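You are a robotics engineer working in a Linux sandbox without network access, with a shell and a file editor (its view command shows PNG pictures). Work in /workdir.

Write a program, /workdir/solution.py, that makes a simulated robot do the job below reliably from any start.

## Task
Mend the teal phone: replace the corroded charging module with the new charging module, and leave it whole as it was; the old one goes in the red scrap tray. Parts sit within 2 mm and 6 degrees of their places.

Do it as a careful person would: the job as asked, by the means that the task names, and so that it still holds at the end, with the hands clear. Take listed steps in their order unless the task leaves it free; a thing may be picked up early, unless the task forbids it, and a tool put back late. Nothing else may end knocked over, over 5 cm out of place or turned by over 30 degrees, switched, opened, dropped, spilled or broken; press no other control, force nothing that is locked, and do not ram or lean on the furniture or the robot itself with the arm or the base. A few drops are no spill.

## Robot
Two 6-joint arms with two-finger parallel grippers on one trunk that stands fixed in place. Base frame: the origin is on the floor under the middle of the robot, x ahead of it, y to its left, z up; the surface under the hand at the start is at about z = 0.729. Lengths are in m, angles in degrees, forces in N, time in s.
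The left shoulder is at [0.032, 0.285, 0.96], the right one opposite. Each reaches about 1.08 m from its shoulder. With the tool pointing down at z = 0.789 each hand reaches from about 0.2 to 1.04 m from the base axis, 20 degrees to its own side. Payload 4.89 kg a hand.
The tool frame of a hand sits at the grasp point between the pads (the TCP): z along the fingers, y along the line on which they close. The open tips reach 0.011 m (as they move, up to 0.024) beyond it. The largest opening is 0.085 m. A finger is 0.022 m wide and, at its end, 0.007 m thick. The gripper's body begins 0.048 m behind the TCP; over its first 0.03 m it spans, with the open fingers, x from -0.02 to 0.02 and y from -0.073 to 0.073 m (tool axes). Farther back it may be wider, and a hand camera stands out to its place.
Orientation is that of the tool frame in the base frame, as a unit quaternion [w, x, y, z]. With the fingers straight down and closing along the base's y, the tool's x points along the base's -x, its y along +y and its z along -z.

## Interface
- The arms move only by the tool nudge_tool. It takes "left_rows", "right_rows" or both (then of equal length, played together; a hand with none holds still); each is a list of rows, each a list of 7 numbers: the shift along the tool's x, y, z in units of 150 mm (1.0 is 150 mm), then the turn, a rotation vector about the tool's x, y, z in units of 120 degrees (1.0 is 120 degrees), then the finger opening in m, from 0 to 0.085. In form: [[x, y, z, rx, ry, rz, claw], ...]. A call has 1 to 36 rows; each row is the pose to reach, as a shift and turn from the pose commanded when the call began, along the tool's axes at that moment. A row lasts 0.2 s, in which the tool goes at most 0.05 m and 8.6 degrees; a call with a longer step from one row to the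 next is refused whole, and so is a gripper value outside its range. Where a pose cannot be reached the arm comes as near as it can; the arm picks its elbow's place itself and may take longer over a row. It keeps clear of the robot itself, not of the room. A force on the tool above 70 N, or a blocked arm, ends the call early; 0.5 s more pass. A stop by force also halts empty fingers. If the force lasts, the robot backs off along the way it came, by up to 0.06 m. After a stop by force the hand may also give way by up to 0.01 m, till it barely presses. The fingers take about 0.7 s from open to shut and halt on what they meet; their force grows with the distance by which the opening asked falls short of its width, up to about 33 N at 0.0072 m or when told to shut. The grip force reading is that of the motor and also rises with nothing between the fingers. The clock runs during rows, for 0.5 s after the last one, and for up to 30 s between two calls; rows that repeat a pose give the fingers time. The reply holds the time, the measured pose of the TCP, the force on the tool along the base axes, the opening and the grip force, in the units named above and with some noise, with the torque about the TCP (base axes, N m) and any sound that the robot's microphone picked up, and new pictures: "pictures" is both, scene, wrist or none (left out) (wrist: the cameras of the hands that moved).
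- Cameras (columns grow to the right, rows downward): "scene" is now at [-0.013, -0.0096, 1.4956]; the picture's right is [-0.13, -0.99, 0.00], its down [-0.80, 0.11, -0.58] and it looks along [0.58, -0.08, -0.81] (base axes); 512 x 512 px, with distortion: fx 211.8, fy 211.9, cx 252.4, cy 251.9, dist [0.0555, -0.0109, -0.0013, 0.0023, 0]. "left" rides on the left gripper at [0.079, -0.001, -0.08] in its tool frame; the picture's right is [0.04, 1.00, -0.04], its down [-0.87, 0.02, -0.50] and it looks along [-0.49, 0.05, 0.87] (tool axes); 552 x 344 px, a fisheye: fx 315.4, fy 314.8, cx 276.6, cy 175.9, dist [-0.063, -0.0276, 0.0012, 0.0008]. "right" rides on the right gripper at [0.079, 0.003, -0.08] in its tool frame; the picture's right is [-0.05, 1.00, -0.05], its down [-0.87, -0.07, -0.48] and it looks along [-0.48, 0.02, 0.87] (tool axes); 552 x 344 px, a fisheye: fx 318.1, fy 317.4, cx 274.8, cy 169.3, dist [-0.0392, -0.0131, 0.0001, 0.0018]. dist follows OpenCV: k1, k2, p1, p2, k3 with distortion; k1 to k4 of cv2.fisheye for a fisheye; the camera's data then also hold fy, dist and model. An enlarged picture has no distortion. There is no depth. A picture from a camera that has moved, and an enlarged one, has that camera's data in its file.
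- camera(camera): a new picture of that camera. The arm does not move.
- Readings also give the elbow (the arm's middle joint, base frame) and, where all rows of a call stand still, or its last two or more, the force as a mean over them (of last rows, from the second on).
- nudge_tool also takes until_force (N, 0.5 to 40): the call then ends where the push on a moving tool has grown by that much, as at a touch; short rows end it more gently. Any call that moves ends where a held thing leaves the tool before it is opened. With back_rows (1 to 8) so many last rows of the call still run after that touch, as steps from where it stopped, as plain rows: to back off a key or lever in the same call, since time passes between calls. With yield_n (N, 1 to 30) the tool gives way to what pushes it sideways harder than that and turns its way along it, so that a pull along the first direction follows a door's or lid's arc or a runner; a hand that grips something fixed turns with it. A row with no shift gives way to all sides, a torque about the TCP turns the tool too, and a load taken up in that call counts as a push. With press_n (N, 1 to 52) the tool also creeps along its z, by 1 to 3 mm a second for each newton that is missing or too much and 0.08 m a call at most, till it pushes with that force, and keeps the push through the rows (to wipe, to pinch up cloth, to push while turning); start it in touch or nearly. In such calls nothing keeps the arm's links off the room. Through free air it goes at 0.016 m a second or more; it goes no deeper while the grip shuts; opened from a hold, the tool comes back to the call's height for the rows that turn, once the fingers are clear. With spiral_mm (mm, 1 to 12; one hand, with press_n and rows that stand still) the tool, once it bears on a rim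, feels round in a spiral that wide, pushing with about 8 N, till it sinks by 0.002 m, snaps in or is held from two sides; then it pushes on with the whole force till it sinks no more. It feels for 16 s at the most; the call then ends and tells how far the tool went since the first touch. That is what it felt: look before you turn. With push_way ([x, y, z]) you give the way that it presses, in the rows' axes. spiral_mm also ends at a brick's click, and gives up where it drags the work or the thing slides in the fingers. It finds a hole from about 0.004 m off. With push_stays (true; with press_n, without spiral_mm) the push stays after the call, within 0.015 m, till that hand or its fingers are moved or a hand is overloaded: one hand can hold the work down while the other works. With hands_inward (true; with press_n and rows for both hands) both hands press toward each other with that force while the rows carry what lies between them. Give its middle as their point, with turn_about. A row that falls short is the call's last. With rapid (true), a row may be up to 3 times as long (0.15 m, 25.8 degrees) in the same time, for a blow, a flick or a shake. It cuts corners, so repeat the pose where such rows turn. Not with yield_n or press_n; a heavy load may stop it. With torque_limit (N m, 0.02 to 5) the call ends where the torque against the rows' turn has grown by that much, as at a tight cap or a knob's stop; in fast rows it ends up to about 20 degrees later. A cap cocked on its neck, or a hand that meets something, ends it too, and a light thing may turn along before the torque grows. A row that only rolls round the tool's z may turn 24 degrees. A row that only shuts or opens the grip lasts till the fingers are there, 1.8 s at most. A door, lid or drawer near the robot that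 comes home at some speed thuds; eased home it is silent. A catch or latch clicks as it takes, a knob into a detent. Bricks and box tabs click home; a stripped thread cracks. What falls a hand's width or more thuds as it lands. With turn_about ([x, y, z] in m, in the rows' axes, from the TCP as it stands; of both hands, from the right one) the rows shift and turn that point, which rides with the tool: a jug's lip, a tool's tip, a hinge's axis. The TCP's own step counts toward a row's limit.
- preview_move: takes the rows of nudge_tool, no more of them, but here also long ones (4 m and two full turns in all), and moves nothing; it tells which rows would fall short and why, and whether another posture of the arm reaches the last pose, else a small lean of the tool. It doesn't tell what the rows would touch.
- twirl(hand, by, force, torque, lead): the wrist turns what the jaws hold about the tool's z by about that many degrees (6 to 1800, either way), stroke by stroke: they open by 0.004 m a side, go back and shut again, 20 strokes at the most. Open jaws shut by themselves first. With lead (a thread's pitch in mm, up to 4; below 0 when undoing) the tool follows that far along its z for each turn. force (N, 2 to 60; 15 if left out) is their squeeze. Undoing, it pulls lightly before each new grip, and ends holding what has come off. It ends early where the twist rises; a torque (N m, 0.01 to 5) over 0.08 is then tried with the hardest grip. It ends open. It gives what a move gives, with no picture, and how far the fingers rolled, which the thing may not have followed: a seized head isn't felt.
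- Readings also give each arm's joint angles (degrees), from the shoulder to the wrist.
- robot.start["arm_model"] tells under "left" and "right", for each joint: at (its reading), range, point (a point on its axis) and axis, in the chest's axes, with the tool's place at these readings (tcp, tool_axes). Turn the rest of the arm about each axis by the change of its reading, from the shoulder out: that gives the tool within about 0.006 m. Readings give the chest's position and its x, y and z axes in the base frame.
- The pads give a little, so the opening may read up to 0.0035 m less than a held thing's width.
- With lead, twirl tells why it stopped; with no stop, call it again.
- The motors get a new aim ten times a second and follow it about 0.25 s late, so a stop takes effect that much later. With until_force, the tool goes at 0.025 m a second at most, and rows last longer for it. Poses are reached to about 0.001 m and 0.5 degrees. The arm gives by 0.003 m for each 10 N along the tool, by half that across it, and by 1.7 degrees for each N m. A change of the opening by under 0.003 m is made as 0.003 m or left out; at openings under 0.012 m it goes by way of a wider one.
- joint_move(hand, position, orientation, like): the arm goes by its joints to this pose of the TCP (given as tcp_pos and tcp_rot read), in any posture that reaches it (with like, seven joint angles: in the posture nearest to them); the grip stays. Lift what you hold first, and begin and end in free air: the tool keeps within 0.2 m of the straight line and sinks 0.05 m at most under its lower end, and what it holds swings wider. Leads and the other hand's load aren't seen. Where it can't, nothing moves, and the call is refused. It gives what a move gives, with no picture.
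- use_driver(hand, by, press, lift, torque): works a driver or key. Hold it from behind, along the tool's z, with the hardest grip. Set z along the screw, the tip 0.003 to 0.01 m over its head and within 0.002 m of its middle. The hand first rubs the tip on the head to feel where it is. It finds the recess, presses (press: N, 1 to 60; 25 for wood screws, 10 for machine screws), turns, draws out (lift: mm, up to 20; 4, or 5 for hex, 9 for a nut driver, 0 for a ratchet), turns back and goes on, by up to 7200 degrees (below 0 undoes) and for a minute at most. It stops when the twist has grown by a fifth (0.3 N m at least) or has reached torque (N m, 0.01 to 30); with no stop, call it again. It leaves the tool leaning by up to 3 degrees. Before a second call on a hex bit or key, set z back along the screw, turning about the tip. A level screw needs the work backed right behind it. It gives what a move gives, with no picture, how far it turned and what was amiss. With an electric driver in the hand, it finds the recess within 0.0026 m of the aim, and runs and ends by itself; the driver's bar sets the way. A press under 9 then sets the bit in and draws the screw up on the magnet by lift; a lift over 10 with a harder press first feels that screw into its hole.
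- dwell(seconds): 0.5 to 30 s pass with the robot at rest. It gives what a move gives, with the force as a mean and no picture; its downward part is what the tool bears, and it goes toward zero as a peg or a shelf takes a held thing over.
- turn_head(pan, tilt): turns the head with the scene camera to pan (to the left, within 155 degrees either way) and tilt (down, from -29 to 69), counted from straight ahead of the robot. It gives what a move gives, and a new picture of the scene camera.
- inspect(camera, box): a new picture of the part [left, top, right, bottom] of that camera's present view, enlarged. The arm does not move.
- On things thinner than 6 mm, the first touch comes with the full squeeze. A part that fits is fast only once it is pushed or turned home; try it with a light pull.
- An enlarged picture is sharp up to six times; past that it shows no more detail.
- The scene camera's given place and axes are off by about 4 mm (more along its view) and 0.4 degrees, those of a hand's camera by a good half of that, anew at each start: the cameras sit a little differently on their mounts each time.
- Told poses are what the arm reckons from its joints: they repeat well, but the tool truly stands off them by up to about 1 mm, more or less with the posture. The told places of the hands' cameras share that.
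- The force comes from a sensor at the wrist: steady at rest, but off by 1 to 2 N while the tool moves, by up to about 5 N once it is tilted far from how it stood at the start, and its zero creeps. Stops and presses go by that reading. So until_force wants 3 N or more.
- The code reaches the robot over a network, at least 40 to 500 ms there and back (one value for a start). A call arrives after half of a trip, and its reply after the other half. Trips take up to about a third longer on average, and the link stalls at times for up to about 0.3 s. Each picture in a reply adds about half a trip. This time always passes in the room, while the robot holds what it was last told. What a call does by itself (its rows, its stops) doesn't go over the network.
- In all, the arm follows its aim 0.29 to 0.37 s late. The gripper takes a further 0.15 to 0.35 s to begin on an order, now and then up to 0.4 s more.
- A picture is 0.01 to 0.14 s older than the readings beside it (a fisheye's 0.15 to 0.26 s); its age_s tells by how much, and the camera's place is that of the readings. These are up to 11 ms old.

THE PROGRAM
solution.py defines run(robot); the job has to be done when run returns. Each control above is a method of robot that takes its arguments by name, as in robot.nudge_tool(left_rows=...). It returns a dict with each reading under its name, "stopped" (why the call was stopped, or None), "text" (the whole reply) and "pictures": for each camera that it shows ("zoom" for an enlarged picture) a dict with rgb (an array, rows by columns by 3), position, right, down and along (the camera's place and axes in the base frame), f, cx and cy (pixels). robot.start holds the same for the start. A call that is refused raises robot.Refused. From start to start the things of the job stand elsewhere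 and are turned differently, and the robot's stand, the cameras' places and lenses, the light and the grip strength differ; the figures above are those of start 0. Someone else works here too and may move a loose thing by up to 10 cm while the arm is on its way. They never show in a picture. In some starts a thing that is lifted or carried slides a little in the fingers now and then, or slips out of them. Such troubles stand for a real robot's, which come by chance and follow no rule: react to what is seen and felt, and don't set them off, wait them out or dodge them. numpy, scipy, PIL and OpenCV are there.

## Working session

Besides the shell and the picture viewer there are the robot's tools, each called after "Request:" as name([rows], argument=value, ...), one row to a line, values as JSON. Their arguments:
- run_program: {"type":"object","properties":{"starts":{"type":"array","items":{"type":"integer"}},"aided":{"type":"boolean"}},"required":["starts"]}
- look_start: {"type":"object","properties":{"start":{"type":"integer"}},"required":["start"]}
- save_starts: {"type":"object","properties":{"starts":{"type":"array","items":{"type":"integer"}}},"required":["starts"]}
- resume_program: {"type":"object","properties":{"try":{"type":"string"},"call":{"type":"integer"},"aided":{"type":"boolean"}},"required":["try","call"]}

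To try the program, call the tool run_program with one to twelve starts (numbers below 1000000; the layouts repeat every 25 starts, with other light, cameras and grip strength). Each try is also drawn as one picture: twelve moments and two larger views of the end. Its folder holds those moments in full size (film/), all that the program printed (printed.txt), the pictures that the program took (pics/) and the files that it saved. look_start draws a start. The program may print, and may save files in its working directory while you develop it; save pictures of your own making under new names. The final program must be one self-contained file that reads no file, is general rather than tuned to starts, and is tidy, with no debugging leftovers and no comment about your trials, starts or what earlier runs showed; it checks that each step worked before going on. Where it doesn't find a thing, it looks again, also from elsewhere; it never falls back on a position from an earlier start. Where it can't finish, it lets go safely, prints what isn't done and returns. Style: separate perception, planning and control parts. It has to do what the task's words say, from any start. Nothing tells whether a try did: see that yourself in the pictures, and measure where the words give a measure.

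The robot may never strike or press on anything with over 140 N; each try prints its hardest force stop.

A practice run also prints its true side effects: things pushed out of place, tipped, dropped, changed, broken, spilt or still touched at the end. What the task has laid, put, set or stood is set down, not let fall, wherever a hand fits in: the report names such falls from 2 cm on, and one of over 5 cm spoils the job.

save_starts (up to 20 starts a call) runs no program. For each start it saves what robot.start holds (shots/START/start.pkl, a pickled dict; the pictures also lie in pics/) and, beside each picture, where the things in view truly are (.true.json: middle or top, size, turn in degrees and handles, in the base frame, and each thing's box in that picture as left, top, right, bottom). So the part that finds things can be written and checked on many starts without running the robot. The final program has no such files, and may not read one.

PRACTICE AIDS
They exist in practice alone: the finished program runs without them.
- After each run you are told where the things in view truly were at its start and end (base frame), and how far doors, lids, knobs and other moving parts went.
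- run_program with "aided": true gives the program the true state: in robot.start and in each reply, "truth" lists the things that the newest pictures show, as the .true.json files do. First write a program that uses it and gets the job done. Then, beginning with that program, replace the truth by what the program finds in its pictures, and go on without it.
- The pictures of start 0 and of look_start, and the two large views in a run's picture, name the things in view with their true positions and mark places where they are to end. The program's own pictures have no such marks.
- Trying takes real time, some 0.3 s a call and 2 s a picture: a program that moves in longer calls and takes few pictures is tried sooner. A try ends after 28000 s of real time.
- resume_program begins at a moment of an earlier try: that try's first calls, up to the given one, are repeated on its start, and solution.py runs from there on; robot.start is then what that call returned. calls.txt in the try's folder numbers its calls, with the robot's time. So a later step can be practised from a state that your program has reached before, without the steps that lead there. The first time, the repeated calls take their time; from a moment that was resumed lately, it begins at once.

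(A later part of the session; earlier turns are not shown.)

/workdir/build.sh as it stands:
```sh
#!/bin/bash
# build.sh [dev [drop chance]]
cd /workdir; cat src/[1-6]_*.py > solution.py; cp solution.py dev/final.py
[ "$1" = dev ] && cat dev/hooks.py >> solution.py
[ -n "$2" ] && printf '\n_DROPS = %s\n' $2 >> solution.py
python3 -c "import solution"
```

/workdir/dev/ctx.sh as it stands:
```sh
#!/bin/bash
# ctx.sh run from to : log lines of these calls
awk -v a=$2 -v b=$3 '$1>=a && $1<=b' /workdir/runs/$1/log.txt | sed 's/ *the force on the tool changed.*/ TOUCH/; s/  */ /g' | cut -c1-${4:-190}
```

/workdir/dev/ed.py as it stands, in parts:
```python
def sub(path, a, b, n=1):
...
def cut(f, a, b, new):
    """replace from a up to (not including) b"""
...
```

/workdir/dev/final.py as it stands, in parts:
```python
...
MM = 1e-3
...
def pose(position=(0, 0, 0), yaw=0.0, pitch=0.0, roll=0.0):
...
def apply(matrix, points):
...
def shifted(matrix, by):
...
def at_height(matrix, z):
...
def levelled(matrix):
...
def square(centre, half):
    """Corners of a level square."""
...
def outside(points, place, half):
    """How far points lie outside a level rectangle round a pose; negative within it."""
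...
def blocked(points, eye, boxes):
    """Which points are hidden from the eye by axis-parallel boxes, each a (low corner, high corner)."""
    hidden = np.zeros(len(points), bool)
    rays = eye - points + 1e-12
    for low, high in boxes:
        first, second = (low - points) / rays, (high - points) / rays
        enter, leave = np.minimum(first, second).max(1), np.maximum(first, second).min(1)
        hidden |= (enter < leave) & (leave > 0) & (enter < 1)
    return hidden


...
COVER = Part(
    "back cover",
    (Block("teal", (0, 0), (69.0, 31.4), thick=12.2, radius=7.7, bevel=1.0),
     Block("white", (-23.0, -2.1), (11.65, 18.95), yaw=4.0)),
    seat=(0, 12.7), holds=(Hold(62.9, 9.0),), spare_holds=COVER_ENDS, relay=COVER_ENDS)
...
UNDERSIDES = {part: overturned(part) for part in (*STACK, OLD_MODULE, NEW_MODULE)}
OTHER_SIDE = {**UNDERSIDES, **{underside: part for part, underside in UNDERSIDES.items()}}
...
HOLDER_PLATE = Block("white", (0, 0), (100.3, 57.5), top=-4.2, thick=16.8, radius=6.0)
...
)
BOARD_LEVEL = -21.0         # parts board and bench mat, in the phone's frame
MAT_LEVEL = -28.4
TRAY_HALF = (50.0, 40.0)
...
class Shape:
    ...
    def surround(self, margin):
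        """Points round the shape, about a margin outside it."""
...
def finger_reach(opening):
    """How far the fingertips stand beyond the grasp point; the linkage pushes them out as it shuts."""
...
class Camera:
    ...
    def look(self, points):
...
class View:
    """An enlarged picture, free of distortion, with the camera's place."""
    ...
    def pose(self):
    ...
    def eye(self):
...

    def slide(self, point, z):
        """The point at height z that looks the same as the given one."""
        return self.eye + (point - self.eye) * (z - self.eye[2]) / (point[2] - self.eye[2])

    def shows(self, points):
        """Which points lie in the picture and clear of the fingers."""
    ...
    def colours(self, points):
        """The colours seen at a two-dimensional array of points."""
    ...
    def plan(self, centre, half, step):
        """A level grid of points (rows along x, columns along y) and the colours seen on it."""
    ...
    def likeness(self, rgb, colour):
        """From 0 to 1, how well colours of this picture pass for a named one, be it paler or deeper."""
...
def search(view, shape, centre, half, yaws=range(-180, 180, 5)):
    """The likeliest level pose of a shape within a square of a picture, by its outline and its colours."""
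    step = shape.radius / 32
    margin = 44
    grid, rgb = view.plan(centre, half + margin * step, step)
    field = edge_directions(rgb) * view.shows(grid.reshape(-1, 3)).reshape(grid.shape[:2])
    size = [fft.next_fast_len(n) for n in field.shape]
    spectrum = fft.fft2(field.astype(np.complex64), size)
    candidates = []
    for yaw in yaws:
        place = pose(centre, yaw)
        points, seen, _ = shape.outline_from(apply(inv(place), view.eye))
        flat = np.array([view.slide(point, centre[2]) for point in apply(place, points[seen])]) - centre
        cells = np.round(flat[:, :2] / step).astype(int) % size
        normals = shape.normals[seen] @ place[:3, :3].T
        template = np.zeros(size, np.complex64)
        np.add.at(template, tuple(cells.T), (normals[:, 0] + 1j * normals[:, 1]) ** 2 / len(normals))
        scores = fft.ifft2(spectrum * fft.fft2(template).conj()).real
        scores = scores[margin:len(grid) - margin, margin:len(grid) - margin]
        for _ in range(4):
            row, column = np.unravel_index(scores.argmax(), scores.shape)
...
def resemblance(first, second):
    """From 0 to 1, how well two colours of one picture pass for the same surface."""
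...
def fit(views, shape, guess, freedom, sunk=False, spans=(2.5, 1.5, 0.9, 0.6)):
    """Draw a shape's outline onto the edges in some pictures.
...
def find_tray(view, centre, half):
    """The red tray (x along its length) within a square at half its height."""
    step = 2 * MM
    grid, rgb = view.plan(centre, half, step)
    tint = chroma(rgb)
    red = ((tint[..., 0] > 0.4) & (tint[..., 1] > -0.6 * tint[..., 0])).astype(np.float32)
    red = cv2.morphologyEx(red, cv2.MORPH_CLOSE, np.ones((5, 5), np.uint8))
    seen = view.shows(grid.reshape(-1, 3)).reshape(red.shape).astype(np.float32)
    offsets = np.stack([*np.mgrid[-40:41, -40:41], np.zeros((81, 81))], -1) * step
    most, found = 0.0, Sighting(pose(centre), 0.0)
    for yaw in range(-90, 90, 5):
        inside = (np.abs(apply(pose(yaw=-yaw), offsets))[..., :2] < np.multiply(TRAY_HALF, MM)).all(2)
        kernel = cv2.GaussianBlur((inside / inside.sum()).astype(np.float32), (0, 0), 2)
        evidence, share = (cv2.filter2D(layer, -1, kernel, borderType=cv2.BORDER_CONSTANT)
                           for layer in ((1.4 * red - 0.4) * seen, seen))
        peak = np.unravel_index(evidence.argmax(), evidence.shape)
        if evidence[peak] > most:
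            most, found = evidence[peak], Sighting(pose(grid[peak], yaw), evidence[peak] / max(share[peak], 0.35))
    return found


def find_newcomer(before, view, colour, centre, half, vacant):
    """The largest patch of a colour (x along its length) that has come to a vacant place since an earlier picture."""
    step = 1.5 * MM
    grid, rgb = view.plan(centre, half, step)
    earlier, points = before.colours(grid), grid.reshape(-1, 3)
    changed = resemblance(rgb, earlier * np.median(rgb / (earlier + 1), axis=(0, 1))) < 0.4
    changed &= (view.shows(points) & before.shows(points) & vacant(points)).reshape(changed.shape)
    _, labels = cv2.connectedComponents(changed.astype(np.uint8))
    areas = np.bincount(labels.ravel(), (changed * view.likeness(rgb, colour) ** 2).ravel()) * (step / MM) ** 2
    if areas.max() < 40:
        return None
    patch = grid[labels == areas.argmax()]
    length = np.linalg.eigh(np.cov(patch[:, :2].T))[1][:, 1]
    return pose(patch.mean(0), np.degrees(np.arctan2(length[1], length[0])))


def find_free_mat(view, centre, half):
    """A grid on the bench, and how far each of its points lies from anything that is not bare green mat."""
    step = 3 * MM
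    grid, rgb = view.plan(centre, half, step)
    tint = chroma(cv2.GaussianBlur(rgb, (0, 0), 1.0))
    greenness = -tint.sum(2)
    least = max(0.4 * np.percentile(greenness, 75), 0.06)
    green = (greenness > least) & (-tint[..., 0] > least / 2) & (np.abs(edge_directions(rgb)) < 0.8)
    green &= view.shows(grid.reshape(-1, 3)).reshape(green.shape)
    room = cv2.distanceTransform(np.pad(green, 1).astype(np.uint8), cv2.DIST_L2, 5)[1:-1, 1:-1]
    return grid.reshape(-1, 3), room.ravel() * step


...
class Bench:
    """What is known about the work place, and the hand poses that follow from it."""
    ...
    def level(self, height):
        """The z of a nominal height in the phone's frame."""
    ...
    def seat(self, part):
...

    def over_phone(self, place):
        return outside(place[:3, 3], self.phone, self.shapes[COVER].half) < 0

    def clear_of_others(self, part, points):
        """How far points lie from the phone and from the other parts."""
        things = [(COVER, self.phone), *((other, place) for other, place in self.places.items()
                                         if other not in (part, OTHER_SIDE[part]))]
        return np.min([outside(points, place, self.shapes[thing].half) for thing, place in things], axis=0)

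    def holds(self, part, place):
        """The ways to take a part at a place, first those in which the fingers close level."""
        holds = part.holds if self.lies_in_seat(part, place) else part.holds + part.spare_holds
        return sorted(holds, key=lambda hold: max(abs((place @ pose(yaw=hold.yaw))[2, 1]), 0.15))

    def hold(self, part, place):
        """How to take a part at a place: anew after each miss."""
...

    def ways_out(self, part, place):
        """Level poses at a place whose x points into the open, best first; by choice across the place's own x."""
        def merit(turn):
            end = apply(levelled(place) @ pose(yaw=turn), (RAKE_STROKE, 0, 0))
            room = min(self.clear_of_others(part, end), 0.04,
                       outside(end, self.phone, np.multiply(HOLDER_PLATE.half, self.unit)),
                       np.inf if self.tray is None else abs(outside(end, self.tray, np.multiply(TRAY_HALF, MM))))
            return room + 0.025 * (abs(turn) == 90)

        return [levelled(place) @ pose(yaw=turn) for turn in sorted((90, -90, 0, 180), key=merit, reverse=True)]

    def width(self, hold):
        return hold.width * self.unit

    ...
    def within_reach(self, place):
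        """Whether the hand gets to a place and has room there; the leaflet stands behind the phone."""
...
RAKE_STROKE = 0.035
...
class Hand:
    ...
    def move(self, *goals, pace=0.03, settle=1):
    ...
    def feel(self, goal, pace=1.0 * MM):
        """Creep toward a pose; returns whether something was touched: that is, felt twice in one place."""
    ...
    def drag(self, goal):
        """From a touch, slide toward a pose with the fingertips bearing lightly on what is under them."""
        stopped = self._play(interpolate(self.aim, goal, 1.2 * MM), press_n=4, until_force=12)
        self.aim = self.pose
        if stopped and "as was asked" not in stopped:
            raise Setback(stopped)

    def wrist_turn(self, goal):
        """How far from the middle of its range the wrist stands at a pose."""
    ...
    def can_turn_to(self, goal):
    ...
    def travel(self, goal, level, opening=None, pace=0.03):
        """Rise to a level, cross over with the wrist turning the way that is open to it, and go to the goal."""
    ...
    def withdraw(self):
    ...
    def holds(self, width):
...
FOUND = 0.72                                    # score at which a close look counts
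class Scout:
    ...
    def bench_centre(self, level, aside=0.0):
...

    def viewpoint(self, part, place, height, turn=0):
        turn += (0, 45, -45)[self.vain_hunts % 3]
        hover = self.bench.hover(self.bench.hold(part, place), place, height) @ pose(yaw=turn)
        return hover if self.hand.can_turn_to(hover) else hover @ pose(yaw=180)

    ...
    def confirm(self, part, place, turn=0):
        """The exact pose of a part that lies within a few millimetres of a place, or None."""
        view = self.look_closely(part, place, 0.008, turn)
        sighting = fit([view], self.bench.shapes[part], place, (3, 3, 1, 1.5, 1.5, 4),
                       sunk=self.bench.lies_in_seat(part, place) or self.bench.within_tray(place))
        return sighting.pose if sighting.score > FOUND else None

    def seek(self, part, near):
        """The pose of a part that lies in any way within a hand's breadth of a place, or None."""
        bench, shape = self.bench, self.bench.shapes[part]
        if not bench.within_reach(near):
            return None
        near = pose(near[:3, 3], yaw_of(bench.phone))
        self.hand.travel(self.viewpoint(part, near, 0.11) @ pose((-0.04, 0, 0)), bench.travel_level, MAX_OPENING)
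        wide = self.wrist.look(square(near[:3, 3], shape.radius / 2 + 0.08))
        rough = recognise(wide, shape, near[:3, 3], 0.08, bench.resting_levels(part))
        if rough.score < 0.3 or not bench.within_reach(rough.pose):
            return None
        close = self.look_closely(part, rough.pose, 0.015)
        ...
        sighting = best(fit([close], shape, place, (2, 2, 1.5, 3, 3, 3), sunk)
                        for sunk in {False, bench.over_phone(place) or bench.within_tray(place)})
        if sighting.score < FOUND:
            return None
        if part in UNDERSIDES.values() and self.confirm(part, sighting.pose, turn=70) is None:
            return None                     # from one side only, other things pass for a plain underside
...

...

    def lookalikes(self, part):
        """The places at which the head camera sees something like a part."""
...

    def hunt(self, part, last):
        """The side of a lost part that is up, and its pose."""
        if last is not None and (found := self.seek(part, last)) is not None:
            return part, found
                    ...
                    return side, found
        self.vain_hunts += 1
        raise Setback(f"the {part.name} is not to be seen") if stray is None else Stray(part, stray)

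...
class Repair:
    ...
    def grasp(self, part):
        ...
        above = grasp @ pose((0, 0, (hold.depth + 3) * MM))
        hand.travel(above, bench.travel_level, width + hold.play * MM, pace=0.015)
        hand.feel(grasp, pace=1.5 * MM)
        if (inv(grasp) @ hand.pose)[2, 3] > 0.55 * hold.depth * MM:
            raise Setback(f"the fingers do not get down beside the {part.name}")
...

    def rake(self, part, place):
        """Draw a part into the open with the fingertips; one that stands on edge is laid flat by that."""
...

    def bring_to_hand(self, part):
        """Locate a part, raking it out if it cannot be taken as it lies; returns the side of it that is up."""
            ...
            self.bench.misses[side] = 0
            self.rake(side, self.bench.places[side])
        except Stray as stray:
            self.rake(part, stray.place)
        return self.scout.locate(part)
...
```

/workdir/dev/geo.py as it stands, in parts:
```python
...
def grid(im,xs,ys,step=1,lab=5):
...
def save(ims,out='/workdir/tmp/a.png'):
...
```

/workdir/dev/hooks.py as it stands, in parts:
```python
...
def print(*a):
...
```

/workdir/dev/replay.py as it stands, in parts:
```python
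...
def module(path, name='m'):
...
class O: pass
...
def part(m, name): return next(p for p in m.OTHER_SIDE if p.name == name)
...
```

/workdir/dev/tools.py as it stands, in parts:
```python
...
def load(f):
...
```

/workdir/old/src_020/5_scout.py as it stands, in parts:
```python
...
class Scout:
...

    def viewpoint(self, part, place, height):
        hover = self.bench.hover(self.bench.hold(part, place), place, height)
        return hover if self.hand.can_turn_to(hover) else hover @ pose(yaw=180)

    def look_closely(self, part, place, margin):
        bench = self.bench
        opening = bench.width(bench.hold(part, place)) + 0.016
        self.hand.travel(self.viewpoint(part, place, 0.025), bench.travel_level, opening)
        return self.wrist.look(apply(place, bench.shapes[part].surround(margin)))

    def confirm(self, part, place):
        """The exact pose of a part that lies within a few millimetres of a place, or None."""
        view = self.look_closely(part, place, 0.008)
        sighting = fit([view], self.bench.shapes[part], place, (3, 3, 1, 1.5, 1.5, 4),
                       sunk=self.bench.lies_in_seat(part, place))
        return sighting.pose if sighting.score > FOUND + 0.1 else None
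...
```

```bash
cd /workdir && cat > dev/rakes.sh <<'E'
#!/bin/bash
for r in "$@"; do for n in $(grep -- -rake /workdir/runs/$r/log.txt | awk '{print $1}'); do echo "$r rake at $n"; /workdir/dev/ctx.sh $r $((n+1)) $((n+7)) 130 | grep "w 0.[0-9]/0.0" | tail -n +3 | sed 's/err.*g [0-9]*//'; done; done
E
chmod +x dev/rakes.sh; dev/rakes.sh 027_start51 030_start50 029_start56; dev/best.sh 028_start53 0 30 170; dev/best.sh 030_start50 0 100 150 | grep -v search | head -40
```

```text
027_start51 rake at 22
 26 622.3 mv F tip (-56.3 -62.3 -3.9 | 90.4 0.0 0.0)  f [ 0.1 -0.1 1.5] ): TOUCH
 27 629.3 mv F tip (-55.3 -95.9 -20.2 | 90.4 -0.1 -0.1)  f [-0.4 4.1 5.4] 
 28 631.3 mv tip (-55.7 -97.0 18.6 | 90.4 0.0 -0.2)  f [-0.4 0. -0.1] 
027_start51 rake at 44
 48 671.3 mv F tip (-50.8 -65.4 -9.6 | 0.4 0.1 -0.3)  f [-0.3 0.3 1.6] stops so far: 1, the ha
 49 678.3 mv F tip (-85.7 -65.2 -9.6 | 0.4 0.0 -0.3)  f [ 2.2 -0.5 4. ] stops so far: 1, the ha
 50 680.1 mv tip (-86.5 -66.1 19.2 | 0.4 0.1 -0.3)  f [0.2 0.3 0. ] stops so far: 1, the hardest 
027_start51 rake at 68
 72 721.9 mv F tip (-59.4 -66.0 -9.9 | -0.1 0.1 -0.3)  f [-0.3 0. 1.8] stops so far: 1, the har
 73 728.9 mv F tip (-25.4 -66.1 -9.8 | -0.1 0.1 -0.3)  f [-2.4 0.1 3.9] stops so far: 1, the 
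 74 730.7 mv tip (-24.5 -65.8 18.5 | 0.4 0.0 -0.3)  f [0.1 0.1 0.3] stops so far: 1, the hardes
027_start51 rake at 92
 96 773.7 mv F tip (-55.5 -62.0 -3.6 | 90.4 0.0 -0.2)  f [0. 0. 1.2] stops so far: 1, the harde
 97 780.7 mv F tip (-55.0 -96.0 -20.1 | 90.4 -0.1 -0.1)  f [0. 4.1 5.6] stops so far: 1, the
 98 782.7 mv tip (-55.2 -97.1 18.2 | 90.4 0.1 -0.1)  f [ 0.1 0. -0.2] stops so far: 1, the hardest
030_start50 rake at 34
 38 347.9 mv F tip (-125.4 -164.0 -20.7 | 77.9 0.2 -0.1)  f [0. 0.3 0.6] ): TOUCH
 39 355.0 mv F tip (-118.6 -130.3 -21.1 | 77.9 0.4 -0.2)  f [-0.7 -2. 3.4] 
 40 357.1 mv tip (-118.0 -130.5 19.3 | 77.9 0.2 -0.1)  f [-0.4 0.1 -0.3] 
030_start50 rake at 121
125 575.3 mv F tip (-122.0 -133.7 -20.7 | 66.7 -0.0 0.1)  f [ 0.2 -0.2 1. ] ): TOUCH
126 582.4 mv F tip (-135.9 -165.9 -21.0 | 66.7 -0.0 0.1)  f [0.5 0.7 3. ] 
127 584.5 mv tip (-135.6 -165.8 19.9 | 66.7 -0.0 0.1)  f [-0.3 -0.2 0.3] 
029_start56 rake at 40
 44 349.0 mv F tip (21.3 -182.2 14.4 | 32.7 -0.0 0.1)  f [-0.5 0.7 0.4] ): TOUCH
 45 355.7 mv F tip (-7.6 -201.4 -12.8 | 32.7 -0.2 0.1)  f [1.2 1.2 4. ] 
 46 357.2 mv tip (-8.7 -201.8 18.9 | 32.7 -0.0 0.1)  f [ 0.1 0.7 -0.7] 
0 0.0 == put_in speaker box
2 588.6 fit speaker box [1] score 0.30 seat (-0.9 -0.2 13.2 | 0.1 0.4 1.0) chg (-0.6 -0.2 0.1 | -0.0 0.3 0.8)
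2 588.6 -hunt speaker box
2 588.6 -seek speaker box
4 591.9 search speaker box 2 score 0.52 (617.5 0.8 769.0 | 5.0 0.0 0.0)
4 591.9 fit speaker box [2] score 0.67 seat (-29.9 5.5 8.1 | -177.4 -16.4 -4.1) chg (0.2 0.0 0.3 | 0.1 -0.1 -0.2) vs truth [ 32.39 -32.8 21.11] yaw -159.3 tilt 90
6 596.1 fit speaker box [2, 3] score 0.54 seat (-27.0 5.3 1.6 | -179.3 -5.0 -1.2) chg (-3.6 0.8 -6.1 | -1.1 1.4 2.7) vs truth [ 36.16 -32.65 14.4 ] yaw -160.7 tilt 90
6 596.1 fit speaker box [3] score 0.59 seat (-27.1 5.2 1.7 | -179.0 -4.6 -1.5) chg (0.1 0.0 0.1 | 0.3 0.4 -0.3) vs truth [ 36.08 -32.66 14.55] yaw -160.4 tilt 90
8 600.5 newcomer speaker box 4 (771.2 32.7 752.1 | 99.0 0.0 0.0) [0.576, 0.045, 0.757]
8 600.5 -seek speaker box
10 605.8 search speaker box 5 score 0.54 (691.2 0.9 769.0 | -80.0 0.0 0.0)
10 605.8 fit speaker box [5] score 0.65 seat (46.5 -16.8 3.9 | -90.0 1.1 -0.0) chg (-1.1 -2.5 9.0 | -1.3 1.1 -0.0) vs truth(old) [112.58 -43.31 16.68] yaw -71.3 tilt 90
12 611.7 fit speaker box [5, 6] score 0.35 seat (46.4 -16.9 4.7 | -90.3 5.7 -1.4) chg (-0.0 -0.1 0.8 | -0.3 2.4 -1.2) vs truth(old) [112.29 -43.12 17.5 ] yaw -71.5 tilt 9
12 611.7 fit speaker box [6] score 0.00 seat (46.3 -17.0 4.7 | -90.3 6.5 -1.1) chg (-0.0 -0.0 0.0 | 0.0 0.0 -0.0) vs truth(old) [112.27 -43.1 17.52] yaw -71.5 tilt 90
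12 611.7 -seek overturned speaker box
14 616.6 search overturned speaker box 7 score 0.71 (776.3 19.7 746.2 | -170.0 0.0 0.0)
14 616.6 fit overturned speaker box [7] score 0.82 seat (47.1 -17.3 1.8 | -89.8 -4.5 1.1) chg (-0.7 0.3 -6.4 | 0.3 1.6 2.6) vs truth(old) [113.37 -44.07 14.6 ] yaw -71.0 
16 622.5 fit overturned speaker box [7, 8] score 0.69 seat (47.4 -19.3 -1.5 | -89.7 12.2 0.1) chg (2.3 0.2 -3.0 | -0.3 6.7 -1.0) vs truth(old) [113.65 -44.82 11.44] yaw -
16 622.5 fit overturned speaker box [8] score 0.90 seat (47.7 -19.3 -1.5 | -90.0 12.4 -0.2) chg (0.0 0.3 -0.0 | -0.3 0.1 -0.3) vs truth(old) [113.98 -44.8 11.4 ] yaw -71.
18 625.8 fit overturned speaker box [9] score 0.88 seat (46.7 -18.7 1.0 | -90.1 9.1 -0.5) chg (-1.2 -1.0 2.3 | -0.0 -3.2 -0.2) vs truth(old) [112.87 -44.53 13.88] yaw -71
18 625.8 -turn_over overturned speaker box
18 625.8 -grasp overturned speaker box
23 637.2 PRINT Trying again: the fingers did not close on the overturned speaker box
23 637.2 -let_go
25 640.5 == put_in speaker box
27 645.4 fit overturned speaker box [10] score 0.73 seat (46.0 -19.7 1.4 | -91.0 11.4 -1.0) chg (-0.3 -1.7 2.9 | -0.9 -0.9 -0.6) vs truth(old) [112.34 -45.5 14.29] yaw -7
27 645.4 -turn_over overturned speaker box
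27 645.4 -grasp overturned speaker box
0 0.0 == take_out link strip
2 249.0 fit link strip [1] score 0.00 seat (-162.5 -190.7 14.2 | 0.1 0.0 0.2) chg (0.0 0.0 0.0 | -0.0 0.0 0.0)
2 249.0 -hunt link strip
2 249.0 -seek link strip
4 253.4 fit link strip [2] score 0.69 seat (-126.9 -160.1 -21.4 | -11.7 2.5 5.6) chg (1.3 1.1 -2.9 | 0.8 2.5 5.6)
6 259.3 fit link strip [2, 3] score 0.61 seat (-127.5 -160.4 -20.2 | -11.5 3.5 6.6) chg (-0.6 -0.0 1.4 | -0.1 1.0 -9.5)
6 259.3 fit link strip [3] score 0.65 seat (-125.5 -161.0 -21.3 | -11.7 7.0 7.8) chg (2.1 -0.3 -0.9 | -0.6 3.5 1.2)
8 264.1 newcomer link strip 4 (439.5 -79.5 743.8 | 149.6 0.0 0.0) None
8 264.1 -seek link strip
10 270.2 fit link strip [5] score 0.66 seat (-126.4 -159.8 -20.5 | -11.8 4.7 0.1) chg (-4.0 0.1 9.5 | 0.7 4.7 0.1)
12 279.2 fit link strip [5, 6] score 0.58 seat (-125.8 -160.5 -22.0 | 167.6 -0.6 -6.5) chg (-0.3 1.0 -4.2 | -0.3 -5.8 2.4)
12 279.2 fit link strip [6] score 0.50 seat (-125.8 -160.5 -21.5 | 167.6 0.3 -6.4) chg (-0.0 -0.1 0.5 | 0.1 0.8 0.1)
12 279.2 -seek overturned link strip
14 287.5 fit overturned link strip [7] score 0.91 seat (-124.5 -160.2 -26.1 | 167.7 -1.1 -4.5) chg (1.4 1.1 3.8 | 0.3 -1.1 -4.5)
16 296.4 fit overturned link strip [7, 8] score 0.90 seat (-123.0 -160.1 -30.2 | 167.6 1.6 -1.8) chg (-1.6 -0.2 -4.2 | 0.0 2.8 2.9)
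16 296.4 fit overturned link strip [8] score 0.91 seat (-122.1 -160.3 -29.4 | 167.6 0.6 -0.8) chg (-1.0 -0.0 0.8 | -0.0 -1.0 1.4)
18 301.7 fit overturned link strip [9] score 0.75 seat (-123.9 -160.6 -29.4 | 167.8 -0.5 -0.9) chg (1.7 0.7 0.0 | 0.2 -1.1 -0.1)
18 301.7 -turn_over overturned link strip
18 301.7 -grasp overturned link strip
21 310.1 PRINT Trying again: the fingers do not get down beside the overturned link strip
21 310.1 -let_go
23 313.4 == take_out link strip
26 317.4 fit overturned link strip [10] score 0.90 seat (-124.8 -159.9 -28.9 | -12.4 0.1 0.2) chg (-2.7 -0.2 0.5 | 0.0 0.1 0.2)
26 317.4 -turn_over overturned link strip
26 317.4 -grasp overturned link strip
29 324.3 PRINT Trying again: the fingers do not get down beside the overturned link strip
29 324.3 -let_go
31 327.6 == take_out link strip
34 331.6 fit overturned link strip [11] score 0.92 seat (-123.8 -160.3 -29.2 | -12.4 0.4 0.1) chg (1.1 -0.2 -0.3 | -0.0 0.4 0.1)
34 331.6 -rake overturned link strip
42 362.4 fit overturned link strip [12] score 0.00 seat (-123.8 -160.3 -29.2 | -12.4 0.0 0.0) chg (-0.0 0.0 0.0 | 0.0 0.0 0.0) vs truth [ -9.22 -20.89
42 362.4 -hunt link strip
42 362.4 -seek link strip
44 366.8 fit link strip [13] score 0.69 seat (-123.4 -137.8 -24.9 | -22.4 2.4 9.3) chg (-1.9 -0.2 1.6 | -0.1 -1.2 0.3) vs truth [-1.86 1. 4.24] yaw -1
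46 372.3 fit link strip [13, 14] score 0.59 seat (-123.5 -138.6 -22.2 | -22.1 4.2 8.9) chg (-0.4 -0.3 2.7 | 0.0 -8.2 -0.4) vs truth [-2.29 0.36 6.9 ] 
46 372.3 fit link strip [14] score 0.65 seat (-123.4 -139.3 -21.3 | -23.3 -0.9 12.8) chg (-0.1 -0.3 0.4 | 0.1 -0.0 2.7) vs truth [-2.05 -0.43 7.89] ya
48 377.2 newcomer link strip 15 (459.2 -69.3 743.8 | 142.4 0.0 0.0) [0.452, -0.056, 0.733]
48 377.2 -seek link strip
50 383.3 fit link strip [16] score 0.67 seat (-123.6 -138.0 -21.7 | -22.8 2.2 4.4) chg (0.0 0.9 -3.1 | -0.2 2.2 4.4) vs truth [-2.27 0.58 7.39] yaw -1
52 388.5 fit link strip [16, 17] score 0.65 seat (-123.5 -138.0 -23.0 | -22.6 4.2 6.1) chg (0.6 -0.0 -1.0 | -0.3 -10.7 1.0) vs truth [-2.21 0.73 6.06]
```

```bash
cd /workdir && cat > /tmp/t.py <<'E'
import sys; sys.path.insert(0,'/workdir/dev')
from replay import *
m=module('/workdir/dev/final.py'); ims=[]
for run,state,zi,name in (('028_start53','025_start53/state331',4,'speaker box'),('030_start50','025_start50/state107',4,'link strip'),('029_start56','025_start56/state137',3,'corroded module')):
    st=pickle.load(open('runs/%s.pkl'%state,'rb')); _,calls=pickle.load(open('runs/%s/calls.pkl'%run,'rb'))
    ins=[(k,r) for n,k,r in calls if n=='inspect']; z=sorted(glob.glob('runs/%s/pics/*_zoom.png'%run),key=lambda f:int(os.path.basename(f).split('_')[0]))[-len(ins):]
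    zi=next(i for i,(k,r) in enumerate(ins) if k['camera']=='scene')
    cam=O(); cam.correction,cam.balance,cam.hand=st['scorr'],st['bal'][1],None
    v=m.View(dict(ins[zi][1]['pictures']['zoom'],rgb=np.array(Image.open(z[zi]).convert('RGB'))),cam); b4=m.View(st['first'],cam)
    b=m.Bench(st['phone'],st['scale'],np.zeros(3)); b.places={part(m,k):p for k,p in st['places'].items()}; P=part(m,name)
    c=np.r_[st['phone'][:2,3]+(-0.1,-0.08),b.level(-13)]; grid,rgb=v.plan(c,0.27,0.0015); e=b4.colours(grid); pts=grid.reshape(-1,3)
    ch=m.resemblance(rgb,e*np.median(rgb/(e+1),axis=(0,1)))<0.4; vac=(b.clear_of_others(P,pts)>0.008).reshape(ch.shape); lk=v.likeness(rgb,P.blocks[0].colour)
    print(run,v.light,st['scorr'][:3,3]*1000)
    ims.append(np.hstack([np.clip(rgb,0,255),np.dstack([ch*255,ch*vac*255,~vac*120]),np.dstack([lk*ch*255]*3)]).astype(np.uint8))
Image.fromarray(np.vstack(ims)).save('/tmp/o.png')
E
python3 /tmp/t.py
```

```text
028_start53 155.99852 [ 6.58  2.84 -2.35]
030_start50 138.63876 [ 8.09 -0.61  0.5 ]
029_start56 138.9244 [ 1.61 -6.71  5.72]
```

View /tmp/o.png

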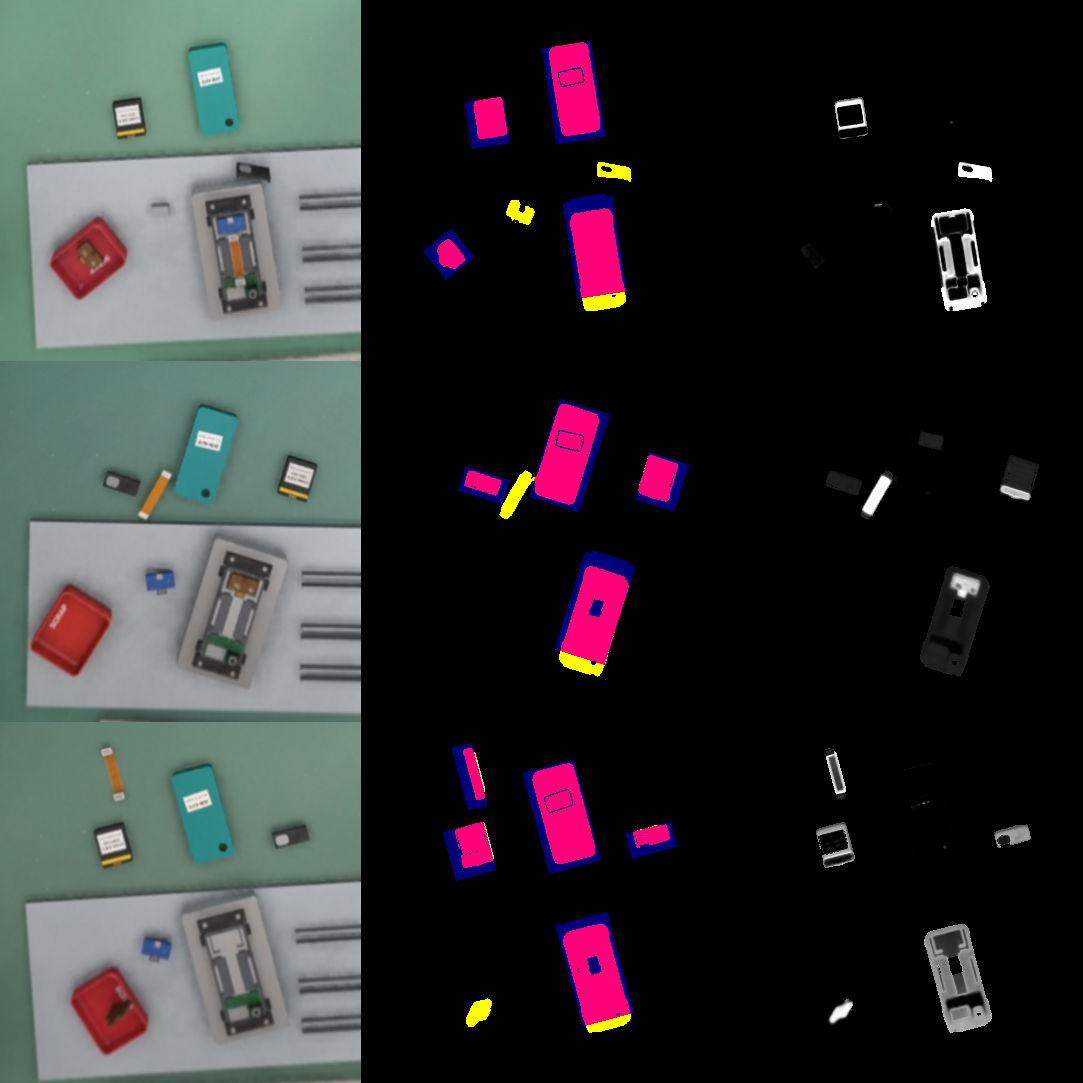

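```bash
cd /workdir && cat > /tmp/e.py <<'E'
from ed import sub, cut
sub('v', '''    def slide(self, point, z):
        """The point at height z that looks the same as the given one."""
        return self.eye + (point - self.eye) * (z - self.eye[2]) / (point[2] - self.eye[2])
''', '''    def slide(self, points, z):
        """The points at height z that look the same as the given ones."""
        return self.eye + (points - self.eye) * (z - self.eye[2]) / (points[..., 2:] - self.eye[2])
''')
sub('v', '''np.array([view.slide(point, centre[2]) for point in apply(place, points[seen])]) - centre''', '''view.slide(apply(place, points[seen]), centre[2]) - centre''')
cut('v', '''def find_newcomer(''', '''    _, labels = cv2.conn''', '''def find_newcomer(before, view, colour, centre, half, known):
    """The largest patch of a colour (x along its length) that an earlier picture lacks, or None.

    The known things, each a (pose, half size), are left out.
    """
    step = 1.5 * MM
    grid, rgb = view.plan(centre, half, step)
    earlier = before.colours(grid)
    changed = resemblance(rgb, earlier * np.median(rgb / (earlier + 1), axis=(0, 1))) < 0.4
    changed &= view.shows(grid) & before.shows(grid)
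    for place, size in known:
        changed &= outside(view.slide(grid, place[2, 3]), place, size) > 0.012
''')
sub('v', '''    hidden = np.zeros(len(points), bool)''', 'x', 0) if False else None
sub('m', '''    hidden = np.zeros(len(points), bool)''', '''    hidden = np.zeros(points.shape[:-1], bool)''')
sub('m', '''np.minimum(first, second).max(1), np.maximum(first, second).min(1)''', '''np.minimum(first, second).max(-1), np.maximum(first, second).min(-1)''')
sub('v', 'view.shows(grid.reshape(-1, 3)).reshape(grid.shape[:2])', 'view.shows(grid)')
sub('v', 'view.shows(grid.reshape(-1, 3)).reshape(red.shape)', 'view.shows(grid)')
sub('v', 'view.shows(grid.reshape(-1, 3)).reshape(green.shape)', 'view.shows(grid)')
sub('m', '''BOARD_LEVEL = -21.0 ''', '''PHONE_HALF = (91.2, 35.4)   # with its clamps
BOARD_LEVEL = -21.0 ''')
cut('p', '''    def over_phone(self, place):''', '''    def holds(self, part, place):''', '''    def over_phone(self, place):
        return outside(place[:3, 3], self.phone, np.multiply(PHONE_HALF, self.unit)) < 0

    def others(self, part):
        """The phone and all parts but one, each as a pose and a half size."""
        return [(self.seat(COVER), np.multiply(PHONE_HALF, self.unit)),
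                *((place, self.shapes[other].half) for other, place in self.places.items()
                  if other not in (part, OTHER_SIDE[part]))]

''')
cut('p', '''    def ways_out(self, part, place):''', '''    def width(self, hold):''', '''    def hold_spots(self, part):
        place = self.places[part]
        return [place @ pose(np.array([*at, 0]) * self.unit) for at in {hold.at for hold in part.relay}]

    def ways_out(self, part, spots):
        """Level poses at some spots with x pointing into the open, best first; by choice across a spot's own x."""
        things = [*self.others(part), (self.phone, np.multiply(HOLDER_PLATE.half, self.unit))]

        def merit(way):
            end = apply(way, (RAKE_STROKE, 0, 0))
            to_rim = np.inf if self.tray is None else abs(outside(end, self.tray, np.multiply(TRAY_HALF, MM)))
            room = min(0.04, to_rim, *(outside(end, *thing) for thing in things))
            return room + 0.025 * abs(way[:3, 0] @ spots[0][:3, 1])

        ways = [levelled(spot) @ pose(yaw=turn) for spot in spots for turn in (90, -90, 0, 180)]
        return sorted(ways, key=merit, reverse=True)

''')
sub('c', '''1.2 * MM), press_n=4''', '''1.5 * MM), press_n=4''')
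cut('s', '''    def viewpoint(self, part, place, height, turn=0):''', '''        sighting = fit([view], self.bench''', '''    def viewpoint(self, part, place, height):
        turn = (0, 45, -45)[self.vain_hunts % 3]
        hover = self.bench.hover(self.bench.hold(part, place), place, height) @ pose(yaw=turn)
        return hover if self.hand.can_turn_to(hover) else hover @ pose(yaw=180)

    def look_closely(self, part, place, margin):
        bench = self.bench
        opening = bench.width(bench.hold(part, place)) + 0.016
        self.hand.travel(self.viewpoint(part, place, 0.025), bench.travel_level, opening)
        return self.wrist.look(apply(place, bench.shapes[part].surround(margin)))

    def confirm(self, part, place):
        """The exact pose of a part that lies within a few millimetres of a place, or None."""
        view = self.look_closely(part, place, 0.008)
''')
sub('s', '''    def seek(self, part, near):
        """The pose of a part that lies in any way within a hand's breadth of a place, or None."""''', '''    def seek(self, part, near, half):
        """The pose of a part that lies in any way within a square round a place, or None."""''')
sub('s', '''near[:3, 3], 0.08, bench''', '''near[:3, 3], half, bench''')
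cut('s', '''        if sighting.score < FOUND:
            return None
        if part in UNDERSIDES''', '''    def lookalikes''', '''        if part in UNDERSIDES.values() and bench.over_phone(place) and part.blocks[0].colour == "black":
            return None                     # the clamps and the phone's frame pass for a plain black underside
        return sighting.pose if sighting.score > FOUND else None

    def newcomer(self, part):
        """Where the head camera sees something of a part's colour that was not there at first, or None."""
        self.hand.withdraw()
        view = self.scene.look(square(self.bench_centre(MAT_LEVEL), 0.33))
        place = find_newcomer(self.first_view, view, part.blocks[0].colour, self.bench_centre(BOARD_LEVEL + 8), 0.33,
                              self.bench.others(part))
        return place if place is not None and self.bench.within_reach(place) else None

''')
cut('s', '''        if last is not None and (found''', '''        self.vain_hunts += 1''', '''        if last is not None and (found := self.seek(part, last, 0.08)) is not None:
            return part, found
        underside, stray = UNDERSIDES[part], self.newcomer(part)
        rounds = [(part, [stray], 0.04), (underside, [stray], 0.04)]
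        if stray is None or self.vain_hunts % 2:
            rounds += [(part, self.lookalikes(part), 0.08), (underside, [last], 0.08)]
        for side, places, half in rounds:
            for near in places:
                if near is not None and (found := self.seek(side, near, half)) is not None:
                    return side, found
''')
cut('j', '''    def rake(self, part, place):''', '''    def bring_to_hand''', '''    def rake(self, part, spots):
        """Draw a part into the open by one of some spots on it; one that stands on edge is laid flat by that."""
        bench, hand = self.bench, self.hand
        way = bench.ways_out(part, spots)[self.rakes % 3]
        self.rakes += 1
        start = at_height(way @ pose((-3 * MM, 0, 0)), bench.travel_level + 0.02)
        hand.travel(start @ pose(yaw=180 * (abs(hand.wrist_turn(start)) > 90)), start[2, 3], opening=0)
        for _ in range(3):
            if hand.feel(at_height(hand.aim, bench.level(MAT_LEVEL - 4) + finger_reach(0)), pace=2 * MM):
                hand.drag(shifted(hand.aim, way[:3, 0] * RAKE_STROKE / 3))
        hand.move(at_height(hand.aim, start[2, 3]), pace=0.012)

''')
sub('j', 'self.rake(side, self.bench.places[side])', 'self.rake(side, self.bench.hold_spots(side))')
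sub('j', 'self.rake(part, stray.place)', 'self.rake(part, [stray.place])')
sub('j', '''        hand.travel(above, bench.travel_level, width + hold.play * MM, pace=0.015)
        hand.feel(grasp, pace=1.5 * MM)
''', '''        hand.travel(at_height(above, max(above[2, 3], bench.travel_level)), bench.travel_level, width + hold.play * MM)
        if not hand.feel(above, pace=4 * MM):
            hand.feel(grasp, pace=1.5 * MM)
''')
E
PYTHONPATH=dev python3 /tmp/e.py && python3 dev/resume.py -n 1 025_start50:107 025_start51:267 025_start53:331 025_start56:137 025_start58:106
```

```text
025_start50 real call 110
025_start51 real call 272
025_start53 real call 338
025_start56 real call 141
025_start58 real call 109
```

```bash
cd /workdir && cat > /tmp/e.py <<'E'
from ed import sub, cut
sub('s', '''(underside, [stray], 0.04)]
        if stray is None or self.vain_hunts % 2:
            rounds += [(part, self.lookalikes(part), 0.08), (underside, [last], 0.08)]
''', '''(underside, [stray], 0.04), (part, self.lookalikes(part), 0.08)]
        if stray is None or self.vain_hunts % 2:
            rounds.append((underside, [last], 0.08))
''')
sub('v', '(changed * view.likeness(rgb, colour) ** 2).ravel()) * (step / MM) ** 2', '(changed & (view.likeness(rgb, colour) > 0.65)).ravel()) * (step / MM) ** 2')
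E
PYTHONPATH=dev python3 /tmp/e.py && python3 dev/resume.py -n 1 025_start50:107 025_start51:267 025_start53:331 025_start56:137 025_start58:106 >/dev/null
```

```text
(no output)
```

Request:
resume_program(try="025_start51", call=272, aided=true)

```text
start 51: the program ran to its end; ended at 925 s after 171 calls; force stops 0; side effects: none; picture: runs/031_start51/film.png
truly, at the start (base frame, m): phone body middle [0.671, -0.045, 0.765], turned -90.0 degrees; charging module middle [0.6, -0.148, 0.752], turned -95.0 degrees; teal back cover middle [0.671, -0.045, 0.769], turned -90.0 degrees; scrap top [0.671, -0.291, 0.746], turned 170.0 degrees; red scrap tray middle [0.671, -0.291, 0.752], turned 170.0 degrees; port repair parts board middle [0.673, -0.022, 0.742], turned -95.0 degrees; phone holder middle [0.671, -0.045, 0.752], turned -90.0 degrees
truly, at the end (base frame, m): phone body middle [0.671, -0.045, 0.765], turned -90.0 degrees; charging module middle [0.624, -0.045, 0.766], turned -90.0 degrees; link strip middle [0.67, -0.045, 0.767], turned -89.0 degrees; speaker box middle [0.458, -0.203, 0.739], turned -90.0 degrees; flat battery middle [0.469, 0.061, 0.738], turned -90.0 degrees; teal back cover middle [0.421, -0.074, 0.74], turned -90.0 degrees; corroded charging module middle [0.676, -0.296, 0.748], turned -99.0 degrees; scrap top [0.671, -0.291, 0.746], turned 170.0 degrees; red scrap tray middle [0.671, -0.291, 0.752], turned 170.0 degrees; phone holder middle [0.671, -0.045, 0.752], turned -90.0 degrees; port repair parts board middle [0.673, -0.022, 0.742], turned -95.0 degrees; label feeder middle [0.594, 0.719, 0.772], turned -101.0 degrees
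Trying again: the fingers do not get down beside the link strip
Trying again: the fingers do not get down beside the link strip
Trying again: the fingers do not get down beside the link strip
Trying again: the fingers do not get down beside the link strip
Trying again: the fingers do not get down beside the link strip
Trying again: the fingers do not get down beside the link strip
Trying again: the fingers do not get down beside the link strip
Trying again: the fingers do not get down beside the link strip
The phone is mended and the corroded module lies in the scrap tray.
```

Request:
resume_program(try="025_start53", call=338, aided=true)

```text
start 53: the program ran to its end; ended at 898 s after 142 calls; force stops 0; side effects: none; picture: runs/032_start53/film.png
truly, at the start (base frame, m): phone body middle [0.69, 0.018, 0.768], turned -81.0 degrees; charging module middle [0.639, -0.098, 0.756], turned -115.0 degrees; teal back cover middle [0.69, 0.018, 0.772], turned -81.0 degrees; scrap top [0.7, -0.202, 0.75], turned -52.0 degrees; red scrap tray middle [0.7, -0.202, 0.756], turned -52.0 degrees; phone holder middle [0.69, 0.018, 0.755], turned -81.0 degrees; port repair parts board middle [0.695, 0.033, 0.746], turned -87.0 degrees
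truly, at the end (base frame, m): phone body middle [0.69, 0.018, 0.768], turned -81.0 degrees; charging module middle [0.646, 0.011, 0.769], turned -81.0 degrees; link strip middle [0.689, 0.018, 0.77], turned -82.0 degrees; speaker box middle [0.641, 0.011, 0.771], turned -82.0 degrees; flat battery middle [0.503, -0.142, 0.742], turned -82.0 degrees; teal back cover middle [0.458, -0.013, 0.744], turned -81.0 degrees; corroded charging module middle [0.703, -0.205, 0.752], turned -140.0 degrees; scrap top [0.7, -0.202, 0.75], turned -52.0 degrees; red scrap tray middle [0.7, -0.202, 0.756], turned -52.0 degrees
The phone is mended and the corroded module lies in the scrap tray.
```

```bash
cd /workdir && grep -E "w 0.[0-9]/0.0|-rake|PRINT|-grasp" runs/031_start51/log.txt | sed 's/err.*g [0-9]*//; s/  */ /g' | cut -c1-100 | awk '!(/TOUCH|hand\)|as was/)' | head -60; grep "fit link" runs/031_start51/log.txt | awk '{print $1,$8,$9,$10,$11,$12,$14}' | uniq -w3 | head -20
```

```text
 12 596.0 -grasp link strip
 15 603.1 PRINT Trying again: the fingers do not get down beside the link strip
 20 610.0 -grasp link strip
 23 616.7 PRINT Trying again: the fingers do not get down beside the link strip
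 28 623.6 -rake link strip
 30 630.5 mv tip (-24.7 -61.6 40.4 | 90.4 0.2 0.1) f [ 0.2 -0.6 0.4] 
 31 636.3 mv F tip (-25.1 -62.0 -3.7 | 90.4 0.2 0.1) f [-0.3 0. 1.7] d): the force on the tool chang
 32 637.7 mv F tip (-25.1 -62.0 -3.7 | 90.4 0.2 0.1) f [-0.3 -0.1 1.9] ): the force on the tool chan
 33 640.3 mv F tip (-25.0 -73.8 -7.6 | 90.4 -0.0 0.2) f [0.2 0.3 1.2] 
 34 642.3 mv F tip (-24.4 -73.6 -12.9 | 90.4 -0.0 0.2) f [0.2 0.1 1.5] ): the force on the tool chan
 35 643.8 mv F tip (-24.1 -73.6 -12.8 | 90.4 -0.0 0.2) f [-0.6 0.1 0.7] ): the force on the tool cha
 36 646.3 mv F tip (-24.8 -84.2 -13.2 | 90.6 -0.2 0.1) f [0. 1.6 2.9] 
 37 647.8 mv F tip (-24.7 -84.6 -13.2 | 90.4 -0.1 0.1) f [-0.2 0.7 2. ] ): the force on the tool cha
 38 649.3 mv F tip (-24.4 -84.7 -13.2 | 90.4 -0.0 0.2) f [0. 0.4 1.9] ): the force on the tool chang
 39 651.9 mv F tip (-25.2 -97.2 -14.8 | 90.4 -0.0 0.2) f [-0.1 0.3 0.3] 
 40 654.0 mv tip (-24.4 -97.4 40.4 | 90.4 -0.0 0.2) f [0. 0.1 0.2] 
 46 667.7 -grasp link strip
 49 674.8 PRINT Trying again: the fingers do not get down beside the link strip
 54 681.8 -grasp link strip
 58 690.2 PRINT Trying again: the fingers do not get down beside the link strip
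 63 696.9 -rake link strip
 65 703.8 mv tip (-89.3 -75.2 40.2 | 94.9 0.0 -0.2) f [0.5 0.1 0.7] 
 66 710.6 mv F tip (-89.2 -75.0 -13.0 | 94.9 0.0 -0.2) f [ 0.2 -0.1 1.4] d): the force on the tool c
 67 712.0 mv F tip (-89.3 -75.0 -13.0 | 94.9 0.0 -0.2) f [-0.1 -0.4 1.8] ): the force on the tool ch
 68 714.6 mv F tip (-88.7 -86.7 -12.9 | 94.9 -0.1 -0.1) f [0. 2.2 3.5] 
 69 716.0 mv F tip (-89.0 -87.2 -13.0 | 94.9 0.0 -0.2) f [-0.1 0.7 1.4] ): the force on the tool cha
 70 717.4 mv F tip (-88.6 -87.0 -13.0 | 94.9 0.0 -0.2) f [-0.1 0.7 1.2] ): the force on the tool cha
 71 720.0 mv F tip (-86.6 -97.6 -12.5 | 95.1 -0.2 -0.3) f [-0.4 4. 5.4] 
 72 721.4 mv F tip (-86.8 -98.4 -12.5 | 94.9 0.0 -0.2) f [-0.1 0.7 1. ] ): the force on the tool cha
 73 722.7 mv F tip (-86.9 -98.6 -12.5 | 94.9 0.0 -0.2) f [-0.1 0.4 0.9] ): the force on the tool cha
 74 725.3 mv F tip (-86.5 -110.4 -12.6 | 94.9 -0.1 -0.2) f [-0.1 2.9 3.4] 
 75 727.5 mv tip (-85.6 -110.8 38.9 | 94.9 0.0 -0.2) f [0.1 0.2 0.1] 
 77 732.7 -grasp link strip
 80 739.3 PRINT Trying again: the fingers do not get down beside the link strip
 85 746.2 -grasp link strip
 89 754.7 PRINT Trying again: the fingers do not get down beside the link strip
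 94 761.6 -rake link strip
 96 766.5 mv tip (-84.6 -80.8 40.6 | 6.8 0.1 -0.2) f [0.2 0.4 0.5] 
 97 773.3 mv F tip (-84.5 -80.4 -12.9 | 6.8 0.1 -0.2) f [0.1 0. 1.3] d): the force on the tool chang
 98 774.7 mv F tip (-84.5 -80.4 -12.9 | 6.8 0.1 -0.2) f [0.4 0.2 1.1] ): the force on the tool chang
 99 777.3 mv F tip (-95.5 -82.6 -13.1 | 6.8 -0.1 -0.2) f [2.8 1.4 3.2] 
100 778.6 mv F tip (-95.6 -82.6 -13.1 | 6.8 0.1 -0.2) f [1.3 0.8 2.1] ): the force on the tool chang
101 780.0 mv F tip (-95.6 -82.6 -13.1 | 6.8 0.1 -0.2) f [0.9 0.7 1.8] ): the force on the tool chang
102 782.6 mv F tip (-107.7 -83.7 -14.6 | 6.8 0.0 -0.2) f [ 0.9 -0.2 3.1] 
103 784.0 mv F tip (-108.0 -83.7 -14.6 | 6.8 0.1 -0.2) f [ 0.5 -0.3 2.3] ): the force on the tool ch
104 785.5 mv F tip (-108.1 -83.5 -14.9 | 6.8 0.1 -0.2) f [ 0.4 -0.1 1.8] ): the force on the tool ch
105 788.1 mv F tip (-118.9 -85.2 -20.2 | 6.8 0.0 -0.2) f [ 2.3 -0.1 3.2] 
106 790.5 mv tip (-120.0 -85.3 39.4 | 6.8 0.1 -0.2) f [0.4 0.1 0.4] 
108 794.1 -grasp link strip
111 801.2 PRINT Trying again: the fingers do not get down beside the link strip
116 808.1 -grasp link strip
120 817.1 PRINT Trying again: the fingers do not get down beside the link strip
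125 824.0 -rake link strip
127 830.7 mv tip (-26.7 -71.5 40.6 | 96.6 0.2 -0.2) f [0.6 0.2 0.4] 
128 837.7 mv F tip (-26.2 -71.3 -13.0 | 96.6 0.2 -0.2) f [-0.2 0.2 1.4] d): the force on the tool ch
129 839.1 mv F tip (-26.6 -71.3 -13.1 | 96.6 0.2 -0.2) f [0.5 0.3 1.3] ): the force on the tool chan
130 841.7 mv F tip (-25.0 -82.3 -12.9 | 96.6 0.1 -0.1) f [0.6 2. 3.1] 
131 843.2 mv F tip (-24.5 -82.4 -12.9 | 96.6 0.1 -0.2) f [0.5 0.5 1.8] ): the force on the tool chan
132 844.5 mv F tip (-25.4 -83.2 -13.0 | 96.6 0.1 -0.2) f [0.8 0.7 1.1] ): the force on the tool chan
133 846.0 mv F tip (-25.4 -83.1 -12.9 | 96.6 0.1 -0.2) f [0.6 0.3 0.3] ): the force on the tool chan
2 0.11 seat (-13.1 -14.2 12.9 -1.1
4 0.67 seat (-54.5 -66.1 -24.3 -179.2
6 score 0.71 seat (-54.6 -65.4 |
6 0.62 seat (-55.5 -66.6 -20.4 -179.7
10 0.80 seat (-54.6 -65.5 -22.1 -179.7
12 score 0.84 seat (-54.5 -65.4 |
20 0.84 seat (-54.7 -65.2 -22.1 0.4
28 0.87 seat (-54.8 -65.6 -22.4 0.3
42 0.28 seat (-57.7 -64.7 -21.9 -0.1
44 0.85 seat (-55.9 -76.5 -26.2 -174.4
46 score 0.89 seat (-57.3 -76.1 |
54 0.89 seat (-57.7 -75.8 -22.2 5.6
63 0.92 seat (-57.5 -76.1 -22.3 5.2
77 0.89 seat (-57.0 -78.3 -22.5 6.7
85 0.92 seat (-56.7 -78.2 -22.1 6.7
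94 0.90 seat (-56.7 -78.0 -22.1 6.7
108 0.92 seat (-55.8 -78.0 -22.3 6.6
116 0.91 seat (-55.6 -78.2 -22.1 6.6
125 0.89 seat (-55.9 -77.9 -22.1 6.6
140 0.10 seat (-58.2 -78.3 -22.2 7.1
```

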